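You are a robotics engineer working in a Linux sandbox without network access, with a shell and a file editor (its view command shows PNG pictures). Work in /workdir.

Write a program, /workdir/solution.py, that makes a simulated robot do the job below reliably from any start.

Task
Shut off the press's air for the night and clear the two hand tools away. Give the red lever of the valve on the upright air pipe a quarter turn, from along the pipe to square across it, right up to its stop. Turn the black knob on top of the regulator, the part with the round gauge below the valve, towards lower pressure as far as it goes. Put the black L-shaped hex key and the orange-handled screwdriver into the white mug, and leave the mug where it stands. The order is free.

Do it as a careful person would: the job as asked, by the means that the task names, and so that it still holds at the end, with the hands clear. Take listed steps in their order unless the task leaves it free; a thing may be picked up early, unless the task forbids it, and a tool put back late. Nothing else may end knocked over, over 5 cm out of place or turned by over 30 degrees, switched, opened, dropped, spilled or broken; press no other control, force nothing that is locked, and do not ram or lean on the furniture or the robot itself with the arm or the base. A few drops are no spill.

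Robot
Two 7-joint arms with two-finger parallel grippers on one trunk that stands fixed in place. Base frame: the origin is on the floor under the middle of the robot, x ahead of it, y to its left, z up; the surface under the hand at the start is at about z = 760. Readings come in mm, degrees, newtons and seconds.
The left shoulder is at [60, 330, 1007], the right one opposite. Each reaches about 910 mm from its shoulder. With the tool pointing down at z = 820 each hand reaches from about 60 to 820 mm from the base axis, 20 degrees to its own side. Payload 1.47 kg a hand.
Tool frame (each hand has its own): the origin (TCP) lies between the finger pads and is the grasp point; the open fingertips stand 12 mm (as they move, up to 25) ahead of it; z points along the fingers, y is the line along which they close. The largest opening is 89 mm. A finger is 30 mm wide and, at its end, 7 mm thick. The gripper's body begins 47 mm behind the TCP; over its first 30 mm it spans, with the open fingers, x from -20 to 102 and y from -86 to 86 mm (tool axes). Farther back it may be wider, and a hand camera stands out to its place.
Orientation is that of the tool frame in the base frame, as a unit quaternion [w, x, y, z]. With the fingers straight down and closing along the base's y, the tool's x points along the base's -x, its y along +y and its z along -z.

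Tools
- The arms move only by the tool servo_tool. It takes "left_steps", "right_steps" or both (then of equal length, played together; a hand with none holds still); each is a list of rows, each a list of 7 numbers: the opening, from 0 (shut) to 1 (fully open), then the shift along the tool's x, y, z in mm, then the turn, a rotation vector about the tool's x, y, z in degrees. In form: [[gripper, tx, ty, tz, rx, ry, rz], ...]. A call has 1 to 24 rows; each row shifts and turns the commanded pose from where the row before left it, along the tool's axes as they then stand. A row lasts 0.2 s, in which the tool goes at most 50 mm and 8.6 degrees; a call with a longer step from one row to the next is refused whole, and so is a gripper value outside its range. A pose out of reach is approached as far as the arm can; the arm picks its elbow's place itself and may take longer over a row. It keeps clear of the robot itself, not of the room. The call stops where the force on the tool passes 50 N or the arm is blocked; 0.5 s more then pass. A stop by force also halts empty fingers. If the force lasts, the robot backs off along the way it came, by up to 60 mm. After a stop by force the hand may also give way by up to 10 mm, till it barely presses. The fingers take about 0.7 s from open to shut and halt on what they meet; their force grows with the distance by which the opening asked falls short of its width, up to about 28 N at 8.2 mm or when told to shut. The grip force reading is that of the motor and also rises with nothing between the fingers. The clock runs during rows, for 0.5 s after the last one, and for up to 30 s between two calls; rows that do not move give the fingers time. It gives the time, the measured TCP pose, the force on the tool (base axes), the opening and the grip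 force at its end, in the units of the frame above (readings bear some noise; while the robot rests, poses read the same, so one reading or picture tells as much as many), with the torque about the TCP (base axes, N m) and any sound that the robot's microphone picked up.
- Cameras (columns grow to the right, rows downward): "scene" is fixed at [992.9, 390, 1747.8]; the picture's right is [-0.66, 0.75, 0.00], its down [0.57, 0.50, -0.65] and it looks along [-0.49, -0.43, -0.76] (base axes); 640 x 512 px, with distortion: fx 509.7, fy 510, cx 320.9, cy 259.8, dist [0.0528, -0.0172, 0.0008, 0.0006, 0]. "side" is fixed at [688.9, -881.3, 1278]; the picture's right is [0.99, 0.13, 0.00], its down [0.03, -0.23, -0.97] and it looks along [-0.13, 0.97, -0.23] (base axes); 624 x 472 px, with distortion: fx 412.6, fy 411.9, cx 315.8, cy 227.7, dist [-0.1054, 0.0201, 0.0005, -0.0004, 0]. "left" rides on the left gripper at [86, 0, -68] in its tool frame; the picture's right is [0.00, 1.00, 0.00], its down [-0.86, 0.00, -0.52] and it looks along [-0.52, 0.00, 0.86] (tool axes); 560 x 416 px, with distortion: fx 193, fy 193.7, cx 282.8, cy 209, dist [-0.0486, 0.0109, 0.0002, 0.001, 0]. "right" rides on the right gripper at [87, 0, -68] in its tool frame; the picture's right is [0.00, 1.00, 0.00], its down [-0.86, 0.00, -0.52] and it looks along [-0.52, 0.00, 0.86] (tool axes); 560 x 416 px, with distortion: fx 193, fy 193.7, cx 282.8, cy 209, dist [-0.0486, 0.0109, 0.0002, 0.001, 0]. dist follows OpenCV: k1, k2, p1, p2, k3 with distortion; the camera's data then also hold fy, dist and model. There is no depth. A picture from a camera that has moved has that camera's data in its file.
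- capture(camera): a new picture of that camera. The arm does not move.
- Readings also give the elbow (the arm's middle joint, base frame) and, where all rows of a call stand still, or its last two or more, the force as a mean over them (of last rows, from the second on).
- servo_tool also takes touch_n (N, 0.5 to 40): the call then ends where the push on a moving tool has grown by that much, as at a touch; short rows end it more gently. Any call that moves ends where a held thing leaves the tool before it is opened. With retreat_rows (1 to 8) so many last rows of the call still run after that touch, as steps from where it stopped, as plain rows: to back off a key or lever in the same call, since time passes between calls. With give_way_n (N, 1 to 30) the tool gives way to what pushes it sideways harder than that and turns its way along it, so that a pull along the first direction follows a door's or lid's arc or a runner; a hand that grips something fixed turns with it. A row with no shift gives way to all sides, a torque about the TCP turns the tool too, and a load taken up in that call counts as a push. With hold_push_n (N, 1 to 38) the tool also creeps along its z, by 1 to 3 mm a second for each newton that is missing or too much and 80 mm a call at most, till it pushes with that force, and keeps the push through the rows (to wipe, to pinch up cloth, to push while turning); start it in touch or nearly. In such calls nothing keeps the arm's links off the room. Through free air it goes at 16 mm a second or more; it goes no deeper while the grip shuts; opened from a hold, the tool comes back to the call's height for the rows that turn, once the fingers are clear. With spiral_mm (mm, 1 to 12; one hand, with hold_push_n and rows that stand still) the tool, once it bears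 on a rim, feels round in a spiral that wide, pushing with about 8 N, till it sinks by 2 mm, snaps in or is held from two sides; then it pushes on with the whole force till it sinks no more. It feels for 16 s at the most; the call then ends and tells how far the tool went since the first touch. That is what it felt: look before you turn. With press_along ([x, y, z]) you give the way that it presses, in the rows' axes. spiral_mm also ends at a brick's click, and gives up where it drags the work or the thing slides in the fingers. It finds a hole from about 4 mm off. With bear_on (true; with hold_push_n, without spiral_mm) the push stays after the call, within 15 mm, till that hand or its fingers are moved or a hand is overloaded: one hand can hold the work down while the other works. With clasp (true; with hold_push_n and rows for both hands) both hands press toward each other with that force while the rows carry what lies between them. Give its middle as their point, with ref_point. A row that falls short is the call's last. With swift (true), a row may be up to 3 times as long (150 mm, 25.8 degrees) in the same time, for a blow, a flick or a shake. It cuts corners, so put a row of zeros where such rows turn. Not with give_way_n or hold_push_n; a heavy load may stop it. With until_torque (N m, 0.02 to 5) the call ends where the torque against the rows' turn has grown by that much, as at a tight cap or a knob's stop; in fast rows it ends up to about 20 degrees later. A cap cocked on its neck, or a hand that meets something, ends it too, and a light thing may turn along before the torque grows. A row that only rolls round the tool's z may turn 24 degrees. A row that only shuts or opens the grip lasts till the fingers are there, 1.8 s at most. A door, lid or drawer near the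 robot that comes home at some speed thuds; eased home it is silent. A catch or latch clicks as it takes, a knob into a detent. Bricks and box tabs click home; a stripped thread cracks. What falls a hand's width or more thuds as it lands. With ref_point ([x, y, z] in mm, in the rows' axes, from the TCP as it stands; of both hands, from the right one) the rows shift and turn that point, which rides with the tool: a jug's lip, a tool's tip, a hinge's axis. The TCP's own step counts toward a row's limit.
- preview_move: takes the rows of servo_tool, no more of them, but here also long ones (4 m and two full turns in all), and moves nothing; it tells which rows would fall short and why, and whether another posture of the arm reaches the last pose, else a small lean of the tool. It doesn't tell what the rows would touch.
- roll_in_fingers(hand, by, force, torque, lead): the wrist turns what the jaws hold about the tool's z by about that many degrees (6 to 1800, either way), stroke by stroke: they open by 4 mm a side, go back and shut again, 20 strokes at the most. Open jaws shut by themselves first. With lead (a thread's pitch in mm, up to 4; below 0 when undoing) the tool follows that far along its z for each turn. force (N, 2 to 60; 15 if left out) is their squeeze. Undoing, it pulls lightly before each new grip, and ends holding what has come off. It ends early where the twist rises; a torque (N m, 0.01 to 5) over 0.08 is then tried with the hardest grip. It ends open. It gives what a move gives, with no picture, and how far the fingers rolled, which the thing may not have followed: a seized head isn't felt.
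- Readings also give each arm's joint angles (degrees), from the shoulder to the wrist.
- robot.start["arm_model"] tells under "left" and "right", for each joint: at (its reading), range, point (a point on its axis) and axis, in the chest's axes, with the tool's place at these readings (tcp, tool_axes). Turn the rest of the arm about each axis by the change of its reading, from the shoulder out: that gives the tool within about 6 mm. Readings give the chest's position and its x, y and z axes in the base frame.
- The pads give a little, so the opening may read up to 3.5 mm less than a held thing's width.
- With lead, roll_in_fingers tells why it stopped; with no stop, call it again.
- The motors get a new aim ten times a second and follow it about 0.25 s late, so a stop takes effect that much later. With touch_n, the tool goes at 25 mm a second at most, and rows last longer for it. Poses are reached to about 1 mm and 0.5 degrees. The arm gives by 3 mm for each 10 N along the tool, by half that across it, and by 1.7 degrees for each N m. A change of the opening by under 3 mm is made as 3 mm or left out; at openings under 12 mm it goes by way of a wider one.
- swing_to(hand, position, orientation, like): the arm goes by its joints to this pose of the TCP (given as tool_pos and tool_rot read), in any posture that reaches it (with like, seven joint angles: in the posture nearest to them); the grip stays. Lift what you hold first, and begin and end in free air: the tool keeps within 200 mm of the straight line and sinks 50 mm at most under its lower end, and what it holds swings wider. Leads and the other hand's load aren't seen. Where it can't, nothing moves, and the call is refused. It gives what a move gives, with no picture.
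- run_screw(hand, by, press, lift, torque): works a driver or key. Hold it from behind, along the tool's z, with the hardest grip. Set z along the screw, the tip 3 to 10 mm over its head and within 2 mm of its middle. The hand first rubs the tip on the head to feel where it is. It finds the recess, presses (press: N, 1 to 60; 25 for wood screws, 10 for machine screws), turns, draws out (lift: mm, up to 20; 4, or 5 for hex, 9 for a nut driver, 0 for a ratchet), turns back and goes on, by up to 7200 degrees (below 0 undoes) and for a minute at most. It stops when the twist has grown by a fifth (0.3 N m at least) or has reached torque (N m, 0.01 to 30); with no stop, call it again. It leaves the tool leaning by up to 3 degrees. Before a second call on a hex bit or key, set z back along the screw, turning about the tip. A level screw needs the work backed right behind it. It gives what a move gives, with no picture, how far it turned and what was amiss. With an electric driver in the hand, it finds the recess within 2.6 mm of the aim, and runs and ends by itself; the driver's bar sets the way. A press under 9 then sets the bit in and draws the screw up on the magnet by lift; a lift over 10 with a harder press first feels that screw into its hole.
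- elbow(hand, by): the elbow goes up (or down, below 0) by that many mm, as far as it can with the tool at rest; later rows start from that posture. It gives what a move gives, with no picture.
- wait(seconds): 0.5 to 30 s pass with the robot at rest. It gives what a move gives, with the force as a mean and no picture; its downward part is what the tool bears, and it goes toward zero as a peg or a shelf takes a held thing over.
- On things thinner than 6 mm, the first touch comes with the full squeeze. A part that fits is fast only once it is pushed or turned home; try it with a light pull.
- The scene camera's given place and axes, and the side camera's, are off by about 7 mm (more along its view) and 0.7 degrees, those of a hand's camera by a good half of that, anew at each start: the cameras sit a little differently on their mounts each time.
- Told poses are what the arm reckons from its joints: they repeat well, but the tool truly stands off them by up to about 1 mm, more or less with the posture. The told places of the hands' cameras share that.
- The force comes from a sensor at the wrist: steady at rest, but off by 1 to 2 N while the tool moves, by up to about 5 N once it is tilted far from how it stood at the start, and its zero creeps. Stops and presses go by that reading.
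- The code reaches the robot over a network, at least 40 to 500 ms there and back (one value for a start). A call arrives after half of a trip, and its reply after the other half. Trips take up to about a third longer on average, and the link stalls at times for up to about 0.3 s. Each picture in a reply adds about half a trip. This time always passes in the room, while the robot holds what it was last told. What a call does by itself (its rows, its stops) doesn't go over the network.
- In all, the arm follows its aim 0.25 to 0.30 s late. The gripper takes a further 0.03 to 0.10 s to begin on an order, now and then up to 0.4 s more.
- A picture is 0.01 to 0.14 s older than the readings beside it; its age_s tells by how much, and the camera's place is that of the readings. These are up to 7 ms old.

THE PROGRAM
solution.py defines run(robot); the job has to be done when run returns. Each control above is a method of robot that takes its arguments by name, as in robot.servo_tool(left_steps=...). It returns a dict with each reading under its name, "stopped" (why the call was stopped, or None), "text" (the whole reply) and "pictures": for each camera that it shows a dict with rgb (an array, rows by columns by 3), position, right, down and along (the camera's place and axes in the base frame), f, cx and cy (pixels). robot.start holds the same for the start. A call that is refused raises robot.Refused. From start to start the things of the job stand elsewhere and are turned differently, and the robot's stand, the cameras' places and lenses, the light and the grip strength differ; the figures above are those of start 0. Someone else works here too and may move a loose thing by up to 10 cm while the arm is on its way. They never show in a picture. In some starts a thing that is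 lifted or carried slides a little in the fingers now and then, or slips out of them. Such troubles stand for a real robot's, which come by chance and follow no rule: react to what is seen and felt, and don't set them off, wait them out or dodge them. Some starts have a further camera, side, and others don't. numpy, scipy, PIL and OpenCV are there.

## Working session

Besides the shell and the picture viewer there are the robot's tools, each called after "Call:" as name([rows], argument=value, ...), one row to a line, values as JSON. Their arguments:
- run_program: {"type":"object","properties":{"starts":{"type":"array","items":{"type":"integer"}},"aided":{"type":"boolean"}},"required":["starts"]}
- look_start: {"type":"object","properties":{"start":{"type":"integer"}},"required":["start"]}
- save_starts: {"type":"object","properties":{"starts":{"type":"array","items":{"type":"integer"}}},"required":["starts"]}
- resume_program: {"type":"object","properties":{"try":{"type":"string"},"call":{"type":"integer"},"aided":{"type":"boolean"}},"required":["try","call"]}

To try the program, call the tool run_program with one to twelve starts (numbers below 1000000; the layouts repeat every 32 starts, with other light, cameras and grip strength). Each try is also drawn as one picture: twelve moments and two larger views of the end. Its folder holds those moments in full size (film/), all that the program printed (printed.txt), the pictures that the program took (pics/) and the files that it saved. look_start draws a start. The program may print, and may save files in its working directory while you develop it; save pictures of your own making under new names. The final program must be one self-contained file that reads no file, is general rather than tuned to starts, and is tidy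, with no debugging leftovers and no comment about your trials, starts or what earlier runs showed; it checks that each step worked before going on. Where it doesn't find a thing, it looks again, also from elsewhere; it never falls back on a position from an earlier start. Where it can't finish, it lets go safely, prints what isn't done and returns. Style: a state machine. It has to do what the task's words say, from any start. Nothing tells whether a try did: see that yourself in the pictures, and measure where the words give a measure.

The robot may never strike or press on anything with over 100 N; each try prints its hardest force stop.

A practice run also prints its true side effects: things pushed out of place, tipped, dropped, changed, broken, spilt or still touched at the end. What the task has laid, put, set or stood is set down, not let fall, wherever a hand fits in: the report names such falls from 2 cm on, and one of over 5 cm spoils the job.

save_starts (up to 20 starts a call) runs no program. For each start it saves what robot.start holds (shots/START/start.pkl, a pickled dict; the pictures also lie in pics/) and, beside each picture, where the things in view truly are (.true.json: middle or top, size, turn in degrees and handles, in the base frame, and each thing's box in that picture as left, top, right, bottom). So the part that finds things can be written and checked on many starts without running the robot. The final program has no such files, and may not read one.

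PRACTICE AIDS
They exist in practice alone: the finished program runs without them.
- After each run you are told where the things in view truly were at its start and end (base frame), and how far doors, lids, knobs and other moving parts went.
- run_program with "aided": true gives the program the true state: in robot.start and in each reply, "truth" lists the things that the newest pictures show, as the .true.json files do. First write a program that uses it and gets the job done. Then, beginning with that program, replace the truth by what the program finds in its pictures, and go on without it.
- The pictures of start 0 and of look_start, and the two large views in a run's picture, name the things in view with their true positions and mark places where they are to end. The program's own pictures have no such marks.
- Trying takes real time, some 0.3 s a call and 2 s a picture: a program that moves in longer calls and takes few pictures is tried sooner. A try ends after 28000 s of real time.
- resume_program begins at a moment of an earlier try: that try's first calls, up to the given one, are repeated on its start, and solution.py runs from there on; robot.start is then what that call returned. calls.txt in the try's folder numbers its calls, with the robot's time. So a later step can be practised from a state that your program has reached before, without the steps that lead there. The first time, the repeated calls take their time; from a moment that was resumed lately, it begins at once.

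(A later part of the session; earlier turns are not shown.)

View /workdir/v/m1.png

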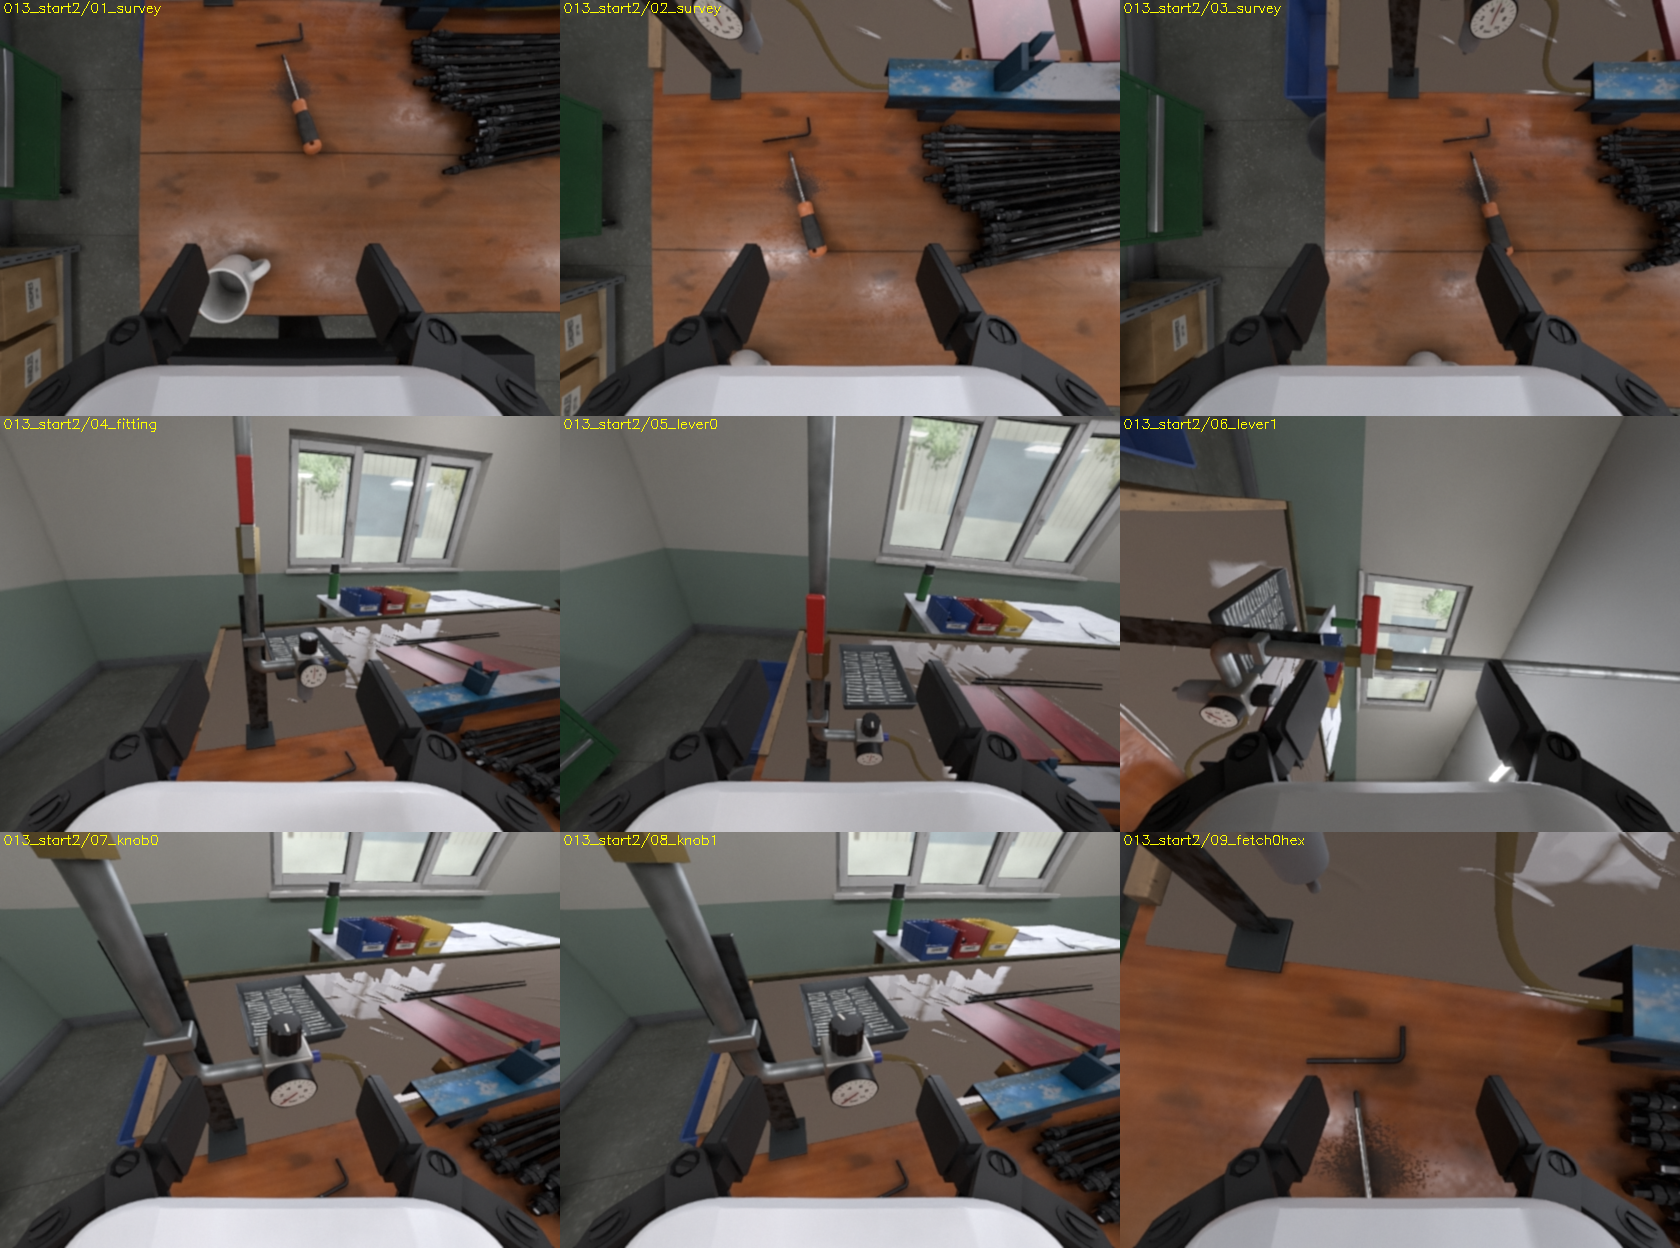

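View /workdir/v/m2.png

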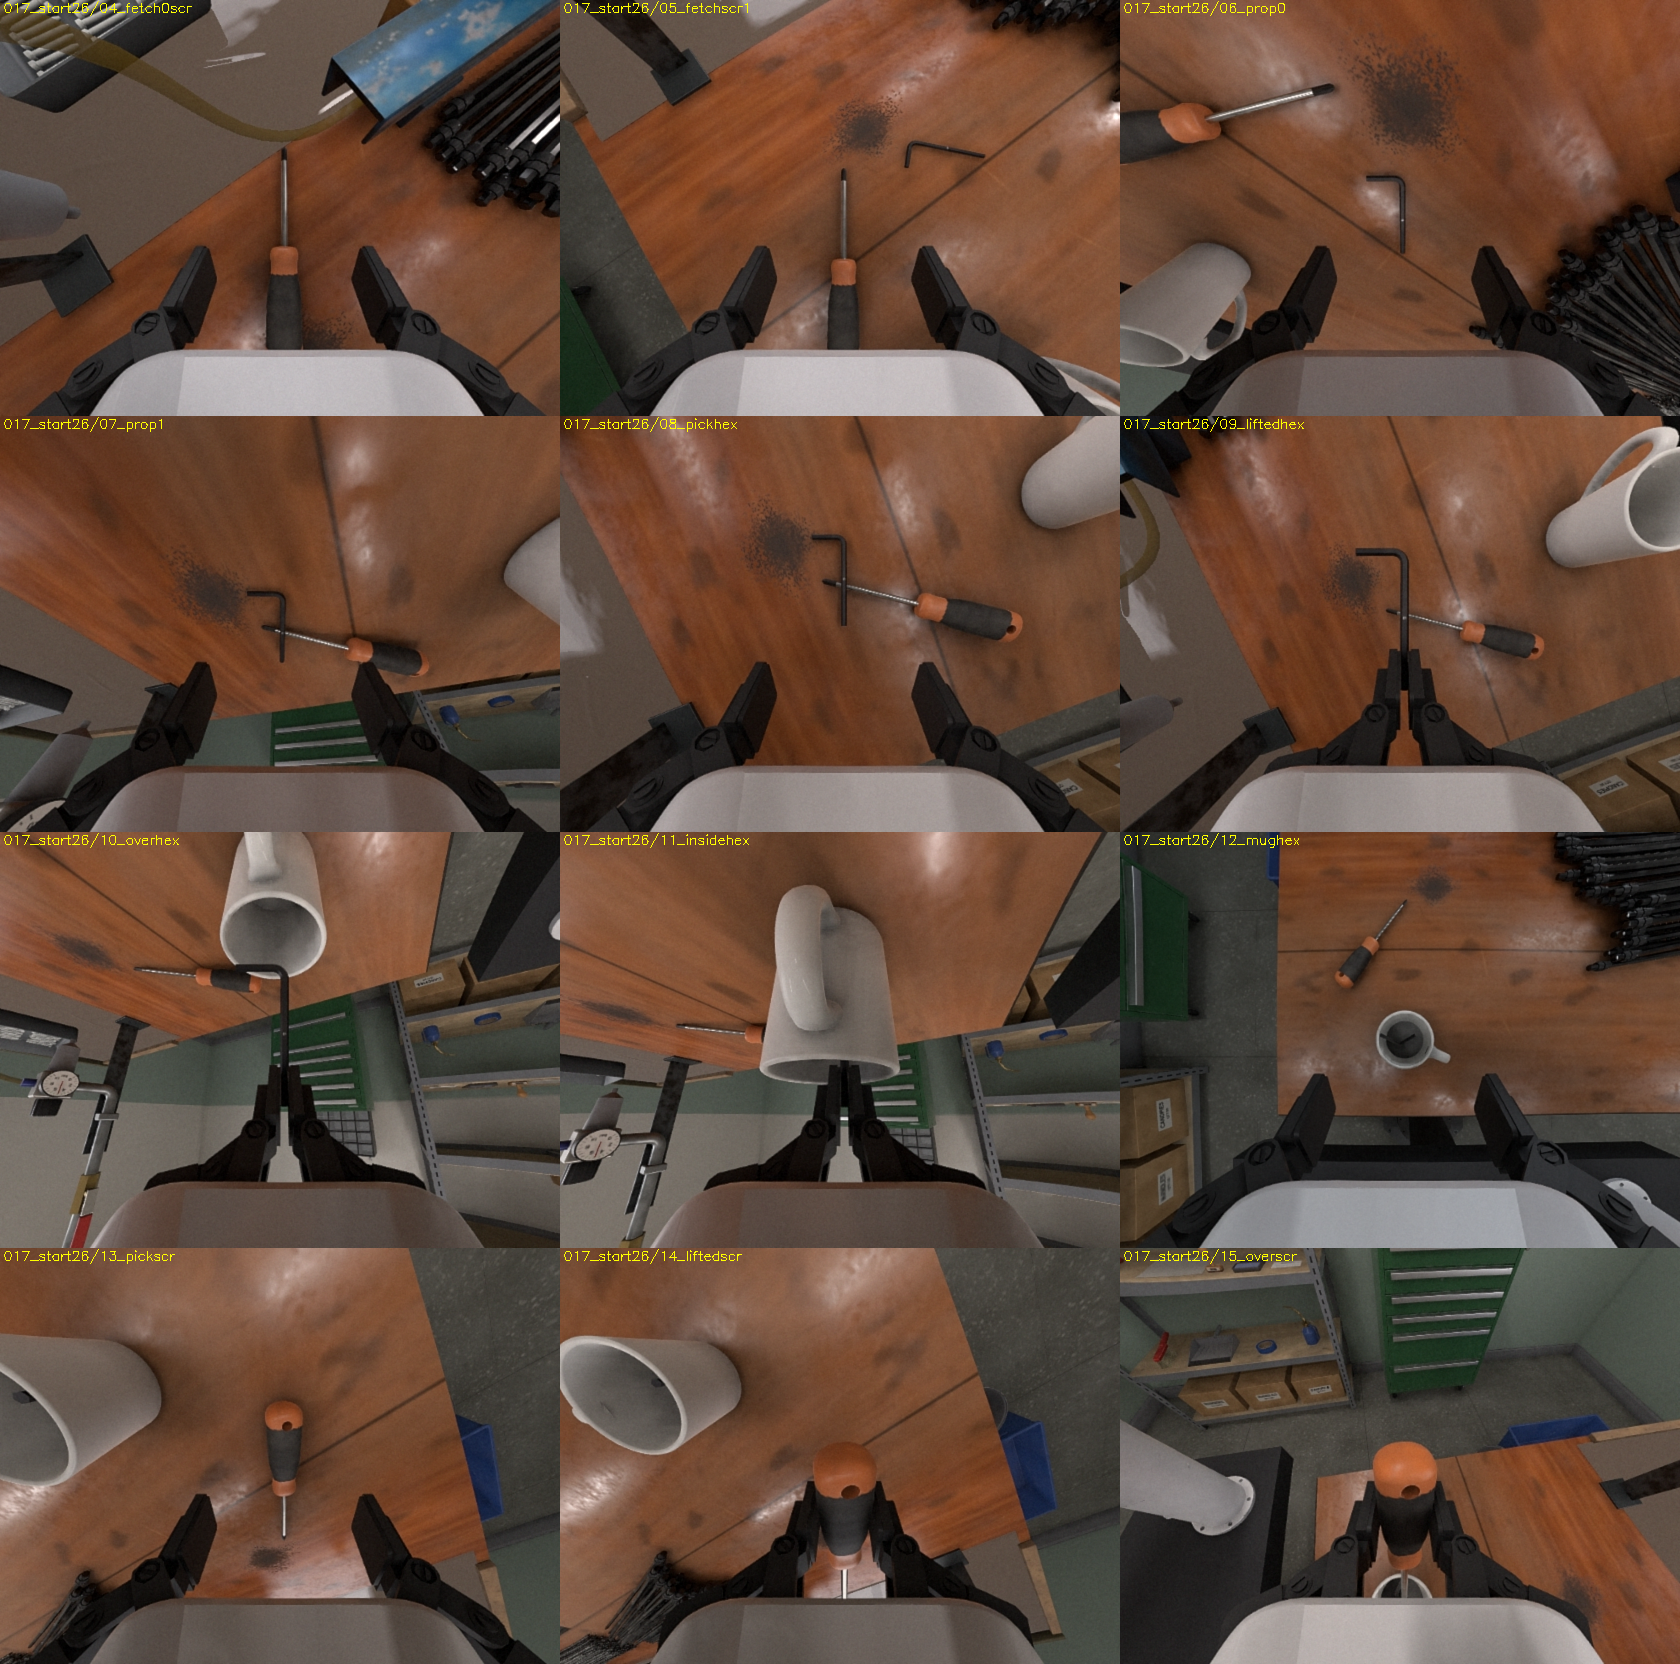

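```bash
cd /workdir && wc -l src/*.py aided/*.py dev/*.py && cat src/a_head.py src/b_arm.py src/c_world.py
```

```text
   95 src/a_head.py
  127 src/b_arm.py
  137 src/c_world.py
  178 src/d_plan.py
  207 src/e_ways.py
  131 src/f_body.py
   39 aided/g_eyes.py
  197 aided/h_job.py
   41 dev/base.py
   21 dev/cam0.py
   85 dev/d0.py
   18 dev/e1.py
   41 dev/e2.py
   21 dev/e3.py
   46 dev/e4.py
   21 dev/e5.py
   23 dev/kin0.py
   16 dev/lay.py
   18 dev/map.py
    7 dev/mont.py
   45 dev/p1.py
    9 dev/p2.py
   11 dev/sw.py
    7 dev/t.py
   32 dev/x1.py
 1573 total
"""Shut off the press's air and put the hex key and the screwdriver into the mug.

Lengths are in mm and angles in degrees, in the base frame unless said otherwise.
A pose is a pair (point, rotation matrix).
"""
import itertools
from dataclasses import dataclass, field, replace

import cv2
import numpy as np
from scipy import ndimage, optimize
from scipy.spatial.transform import Rotation

X, Y, Z = np.eye(3)
HANDS = ("left", "right")
BENCH = 760.0            # height of the bench top
WIDEST = 89.0            # largest opening of the fingers

# The air fitting, in its own frame: origin on the floor under the pipe, x from the
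# lever towards the pipe, y away from the regulator.
PIVOT = np.array([-29.0, 0.0, 1125.0])
SLEEVE = (28.0, 101.0)   # the lever's red sleeve, from the pivot
SLEEVE_HALF = (4.0, 9.0)
KNOB = np.array([0.0, -95.0, 956.0])
KNOB_RADIUS, KNOB_HEIGHT = 16.5, 30.0
DIAL = np.array([-42.0, -95.0, 931.0])
DIAL_RADIUS = 21.5

MUG_INNER, MUG_OUTER = 36.0, 39.5
MUG_FLOOR, MUG_RIM = BENCH + 8, BENCH + 95


class Setback(Exception):
    """A step did not work out; the state machine decides what to try next."""


# ---------------------------------------------------------------- geometry

def unit(v):
    v = np.asarray(v, float)
    return v / np.maximum(np.linalg.norm(v, axis=-1, keepdims=True), 1e-12)


def turn(axis, degrees):
    return Rotation.from_rotvec(unit(axis) * np.radians(degrees)).as_matrix()


def heading(degrees):
    return np.array([np.cos(np.radians(degrees)), np.sin(np.radians(degrees)), 0.0])


def bearing(v):
    return np.degrees(np.arctan2(v[1], v[0]))


def wrap(degrees):
    return (degrees + 180) % 360 - 180


def axes(z, x):
    """The rotation with this z axis, and its x axis as near to x as can be."""
    z = unit(z)
    x = unit(x - z * (x @ z))
    return np.column_stack([x, np.cross(z, x), z])


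def aimed(yaw, pitch):
    """The tool pointing towards yaw and down by pitch, with its camera on top."""
    return turn(Z, yaw) @ turn(Y, pitch) @ axes(X, Z)


def rotvec(R):
    return Rotation.from_matrix(R).as_rotvec()


def into(pose, points):
    return (np.asarray(points, float) - pose[0]) @ pose[1]


def out_of(pose, points):
    return np.asarray(points, float) @ pose[1].T + pose[0]


def shifted(pose, by):
    return pose[0] + by, pose[1]


def backed(pose, by):
    return shifted(pose, -by * pose[1][:, 2])


def chain(first, last, count):
    return np.linspace(np.array(first, float), np.array(last, float), count)


# ---------------------------------------------------------------- the robot's shape

# Balls that wrap the left arm stretched upward: link, place from the shoulder, radius.
LINK_BALLS = np.array([
    (1, 0, -78, 0, 52), (1, 0, -78, 55, 50), (1, 0, -75, 110, 52), (1, 0, -35, 130, 50),
    (1, 0, 0, 150, 48), (1, 0, 0, 195, 48), (2, 0, 0, 230, 47), (2, 25, -15, 270, 50),
    (2, 52, -28, 293, 52), (3, 52, 30, 293, 48), (3, 52, 70, 293, 47), (3, 15, 65, 340, 47),
    (3, -25, 45, 375, 47), (3, -25, 0, 385, 50), (3, -25, 0, 430, 47), (4, -25, 0, 475, 47),
    (4, -25, 25, 515, 38), (4, -25, 55, 555, 33), (4, -25, 65, 595, 32), (4, -25, 55, 635, 42),
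    (5, -25, -15, 635, 47), (5, -25, 20, 635, 45), (5, -65, -10, 640, 50), (5, -101, 0, 620, 42),
    (5, -101, 0, 665, 45), (5, -101, 0, 705, 40)], float)
UPPER_ARM = int(np.sum(LINK_BALLS[:, 0] <= 2))
PALM_BALLS = np.array(
    [(x, y, -53, 8) for x in (-15, 15) for y in (-42, -21, 0, 21, 42)]
    + [(0, y, -69, 25) for y in (-28, 0, 28)]
    + [(0, y, -97, 31) for y in (-22, 22)] + [(0, y, -126, 37) for y in (-14, 14)]
    + [(0, 0, -155, 40), (-42, 0, -99, 28), (58, 0, -105, 14), (90, 0, -80, 25)], float)
CAMERA_AT = np.array([86.5, 0.0, -68.0])
CAMERA_TILT = 31.2


def tip_reach(width):
    """How far the fingertips stand ahead of the TCP; they swing on a parallel linkage."""
    return np.sqrt(55.0 ** 2 - (width / 2 - 9) ** 2) - 30.0


def finger_balls(width):
    tip, inner = tip_reach(width), width / 2
    one = [(x, inner + 3.5, tip - 3.5, 3.5) for x in (-11.5, 0, 11.5)]
    one += [(x, inner + 6, tip - back, 6) for x in (-9, 9) for back in (14, 24, 34)]
    one += [(x, inner + 10, tip - 46, 11) for x in (-4, 4)]
    one += chain((0, inner + 20, tip - 48, 8), (0, 47 + 0.35 * width, -40 - 0.3 * width, 8), 3).tolist()
    one = np.array(one)
    return np.vstack([one, one * (1, -1, 1, 1)])


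def tip_corners(width):
    return np.array([(x, y, tip_reach(width)) for x in (-15, 15) for y in (-width / 2 - 7, width / 2 + 7)])


class Arm:
    """Kinematics of one arm, for many postures at once."""

    def __init__(self, start, hand):
        model = start["arm_model"][hand]
        chest = (np.array(start["chest position"]), np.array(start["chest axes"]).T)
        self.limits = np.array(model["range"], float)
        self.mirror = 1.0 if hand == "left" else -1.0
        self._describe(out_of(chest, model["point"]), unit(model["axis"]) @ chest[1].T,
                       out_of(chest, model["tcp"]), chest[1] @ np.array(model["tool_axes"]).T)
        tcp, R, points, lines, _ = self.forward(-np.array([model["at"]]))
        self._describe(points[0], lines[0], tcp[0], Rotation.from_matrix(R[0]).as_matrix())
        self.shoulder = self.points[0]
        self.link_points = self.shoulder + LINK_BALLS[:, 1:4] * (1, self.mirror, 1)
        self.parked = np.array([-35.0, -25.0, 0.0, 80.0, 0.0, 122.0, 0.0])

    def _describe(self, points, lines, tcp, R):
        self.points, self.lines, self.tcp, self.tool = points, lines, tcp, R
        self.skew = np.array([np.cross(np.eye(3), line) for line in lines])

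    def forward(self, q):
        """The tool's pose, each joint's place and axis, and each link's displacement."""
        sin, cos = np.sin(np.radians(q))[..., None, None], np.cos(np.radians(q))[..., None, None]
        R, t = np.broadcast_to(np.eye(3), (len(q), 3, 3)), np.zeros((len(q), 3))
        points, lines, links = [], [], []
        for i, (point, line, skew) in enumerate(zip(self.points, self.lines, self.skew)):
            points.append(R @ point + t)
            lines.append(R @ line)
            R = R @ (np.eye(3) + sin[:, i] * skew + (1 - cos[:, i]) * (skew @ skew))
            t = points[-1] - R @ point
            links.append((t, R))
        return R @ self.tcp + t, R @ self.tool, np.stack(points, 1), np.stack(lines, 1), links

    def pose(self, q):
        tcp, R = self.forward(np.array([q], float))[:2]
        return tcp[0], R[0]

    def settle(self, q, points, turns, rounds, damping):
        """Least joint motion towards the poses, as the servo does it; also what is still missing."""
        for left in range(rounds, -1, -1):
            tcp, R, places, lines, _ = self.forward(q)
            E = turns @ R.transpose(0, 2, 1)
            sine = np.stack([E[:, 2, 1] - E[:, 1, 2], E[:, 0, 2] - E[:, 2, 0], E[:, 1, 0] - E[:, 0, 1]], 1) / 2
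            angle = np.arctan2(np.linalg.norm(sine, axis=1), (np.trace(E, axis1=1, axis2=2) - 1) / 2)
            error = np.hstack([(points - tcp) / 200, unit(sine) * angle[:, None]])
            if not left:
                return q, 200 * np.linalg.norm(error, axis=1)
            Jt = np.concatenate([np.cross(lines, tcp[:, None] - places) / 200, lines], 2)
            J = Jt.transpose(0, 2, 1)
            step = (Jt @ np.linalg.solve(J @ Jt + damping * np.eye(6), error[..., None]))[..., 0]
            step *= np.minimum(1, 0.5 / (np.abs(step).max(1, keepdims=True) + 1e-9))
            q = np.clip(q + np.degrees(step), self.limits[:, 0], self.limits[:, 1])

    def reaches(self, points, turns):
        """Whether the wrist can be near enough to the shoulder for these poses."""
        offset = points - 247 * turns[..., 2] - self.shoulder
        along = (offset * turns[..., 2]).sum(-1)
        return np.hypot(along, np.sqrt((offset ** 2).sum(-1) - along ** 2) - 76) < 650

    def easy(self, q):
        """Whether the postures keep away from the joints' ends and from the stretched elbow."""
        low = np.maximum(self.limits[:, 0] + 14, (-161, -100, -161, 27, -161, -80, -161))
        high = np.minimum(self.limits[:, 1] - 14, (161, 100, 161, 158, 161, 150, 161))
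        return np.all((q >= low) & (q <= high), axis=-1)

    def guesses(self, points, rng):
        """Random elbow-up postures that face the points."""
        count = len(points)
        offset = points - self.shoulder
        swivel = rng.normal(0, 30, count)
        facing = -self.mirror * np.degrees(np.arctan2(offset[:, 1], offset[:, 0]))
        return np.column_stack([facing - swivel, rng.uniform(5, 55, count), swivel, rng.uniform(60, 110, count),
                                rng.uniform(-130, 130, count), rng.uniform(-40, 90, count),
                                rng.uniform(-130, 130, count)])

    def balls(self, q, in_tool):
        """Centres of the balls of the links, followed by those that ride with the tool."""
        tcp, R, _, _, links = self.forward(q)
        centres = [links[int(k)][1] @ point + links[int(k)][0] for k, point in zip(LINK_BALLS[:, 0], self.link_points)]
        return np.concatenate([np.stack(centres, 1), in_tool @ R.transpose(0, 2, 1) + tcp[:, None]], 1)

    def apart(self, a, b):
        """The farthest that any part from the elbow on lies from itself in two postures."""
        centres = self.balls(np.array([a, b], float), PALM_BALLS[:, :3])[:, UPPER_ARM:]
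        return np.linalg.norm(centres[0] - centres[1], axis=1).max()


# ---------------------------------------------------------------- things and obstacles

@dataclass
class HandTool:
    """A tool's shape in its own frame; x runs towards the end that goes into the mug first."""
    name: str
    balls: np.ndarray        # centre and radius of balls that wrap it
    height: float            # of its origin over the bench as it lies
    droop: float             # of its x axis as it lies
    foot: np.ndarray         # middle of the end that goes in first
    thickness: float         # where it is held
    opening: float           # of the fingers before they take it
    release: float           # of the fingers to let it go
    tip_clearance: float     # of the fingers over the bench as they take it


KEY = HandTool("hex key", np.vstack([chain((-45, 0, 0, 2.8), (45, 0, 0, 2.8), 13),
                                     chain((45, 8, 0, 2.8), (45, 31, 0, 2.8), 4)]),
               2.5, 0.0, np.array([47.5, 8.0, 0.0]), 5.0, 24.0, 13.0, 0.0)
DRIVER = HandTool("screwdriver", np.vstack([chain((-86, 0, 0, 17), (-53, 0, 0, 16.5), 4),
                                            chain((-38, 0, 0, 15), (-10, 0, 0, 13), 3),
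                                            chain((8, 0, 0, 3), (99, 0, 0, 3), 10)]),
                  10.5, 4.1, np.array([102.0, 0.0, 0.0]), 32.0, 56.0, 52.0, 3.0)
SHAFT = replace(DRIVER, thickness=6.0, opening=22.0, tip_clearance=0.0)
RAISED_KEY = replace(KEY, opening=20.0, tip_clearance=3.0)
KEY_BEND, KEY_PROP = 45.0, -8.0      # along the key: its short arm, and where it is laid on the screwdriver's shaft


def lying(tool, x, y, yaw, flipped=False):
    return np.array([x, y, BENCH + tool.height]), turn(Z, yaw) @ turn(Y, tool.droop) @ turn(X, 180 * flipped)


def tilted(key, degrees):
    """The key with its long arm raised about the short one."""
    bend, R = out_of(key, KEY_BEND * X), turn(np.cross(Z, key[1][:, 0]), degrees) @ key[1]
    return bend - KEY_BEND * R[:, 0], R


def load_of(tool, pose):
    return np.column_stack([out_of(pose, tool.balls[:, :3]), tool.balls[:, 3]])


def slope(key):
    return np.degrees(np.arcsin(-key[1][2, 0]))


def standing(x, y, yaw):
    return np.array([x, y, 0.0]), turn(Z, yaw)


def box(pose, low, high):
    middle, half = (np.array(high) + low) / 2, (np.array(high) - low) / 2

    def distance(points):
        over = np.abs(into(pose, points) - middle) - half
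        return np.linalg.norm(np.maximum(over, 0), axis=-1) + np.minimum(over.max(-1), 0)
    return distance


def tube(centre, outer, bottom, top, inner=None):
    inner = -outer if inner is None else inner

    def distance(points):
        radius = np.hypot(points[..., 0] - centre[0], points[..., 1] - centre[1])
        aside = np.maximum(radius - outer, inner - radius)
        beyond = np.maximum(points[..., 2] - top, bottom - points[..., 2])
        return np.hypot(np.maximum(aside, 0), np.maximum(beyond, 0)) + np.minimum(np.maximum(aside, beyond), 0)
    return distance


def heap(centres, radii):
    def distance(points):
        square = (points ** 2).sum(-1)[..., None] - 2 * points @ centres.T + (centres ** 2).sum(-1)
        return (np.sqrt(np.maximum(square, 0)) - radii).min(-1)
    return distance


def lever_pose(fitting, angle):
    """The lever's frame: origin at the pivot, z along the lever."""
    return out_of(fitting, PIVOT), fitting[1] @ turn(-X, angle)


def fixed_equipment(fitting):
    """The air fitting and the equipment that it serves, by name."""
    def at(x, y):
        return out_of(fitting, (x, y, 0))
    bends = [(0, -125, 933), (-5, -175, 922), (-12, -200, 880), (-22, -220, 835), (-32, -250, 810), (-35, -300, 805)]
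    hose = np.vstack([chain(a, b, 5) for a, b in zip(bends, bends[1:])])
    return [("pipe", tube(at(0, 0), 12.5, 920, 3000)),
            ("pipe", tube(at(0, 0), 20, 1088, 1160)),
            ("pipe", box(fitting, (-13, -75, 920), (13, 0, 946))),
            ("stand", box(fitting, (-33, -33, BENCH), (33, 33, BENCH + 7))),
            ("stand", box(fitting, (10, -20, BENCH), (24, 20, 1055))),
            ("stand", box(fitting, (-18, -21, 975), (24, 21, 995))),
            ("regulator", box(fitting, (-44, -118, 908), (23, -72, KNOB[2]))),
            ("regulator", tube(at(*KNOB[:2]), 18, 835, 910)),
            ("knob", tube(at(*KNOB[:2]), KNOB_RADIUS, KNOB[2], KNOB[2] + KNOB_HEIGHT)),
            ("hose", heap(out_of(fitting, hose), 6.0)),
            ("press", box(fitting, (-72, -1400, 798), (15, -299, 836))),
            ("press", box(fitting, (-85, -1400, BENCH), (60, -375, 836))),
            ("press", box(fitting, (-65, -1400, BENCH), (15, -465, 885))),
            ("rods", box(fitting, (-245, -1100, BENCH), (-70, -380, 800))),
            ("rods", box(fitting, (-372, -1100, BENCH), (-245, -437, 800)))]


@dataclass
class World:
    """What has been seen so far."""
    fitting: tuple = None
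    lever: float = 0.0
    mug: np.ndarray = None
    on_bench: dict = field(default_factory=dict)     # a tool's name: its pose
    in_mug: set = field(default_factory=set)

    def obstacles(self):
        robot = standing(0, 0, 0)
        found = [("bench", lambda points: points[..., 2] - BENCH),
                 ("robot", tube((-30, 0), 55, 0, 1600)),
                 ("robot", box(robot, (-130, -170, 1470), (70, 170, 1700))),
                 ("robot", tube((60, 330), 62, 0, 1060)), ("robot", tube((60, -330), 62, 0, 1060))]
        if self.fitting is not None:
            found += fixed_equipment(self.fitting)
            found.append(("lever", box(lever_pose(self.fitting, self.lever), (-4, -9, -12), (4, 9, SLEEVE[1]))))
        if self.mug is not None:
            found.append(("mug", tube(self.mug, MUG_OUTER, BENCH, MUG_RIM, MUG_INNER)))
            found.append(("mug", tube(self.mug, 76, BENCH + 20, MUG_RIM - 10, MUG_OUTER)))
            if DRIVER.name in self.in_mug:
                found.append(("mug", tube(self.mug, 105, MUG_RIM, MUG_RIM + 100)))
        balls = {tool.name: load_of(tool, self.on_bench[tool.name]) for tool in (KEY, DRIVER)
                 if tool.name in self.on_bench}
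        margin = 6.0
        if len(balls) == 2:
            key, driver = balls.values()
            margin = min(margin, (heap(driver[:, :3], driver[:, 3])(key[:, :3]) - key[:, 3]).min() - 3)
        return found + [(name, heap(b[:, :3], b[:, 3] + margin)) for name, b in balls.items()]
```

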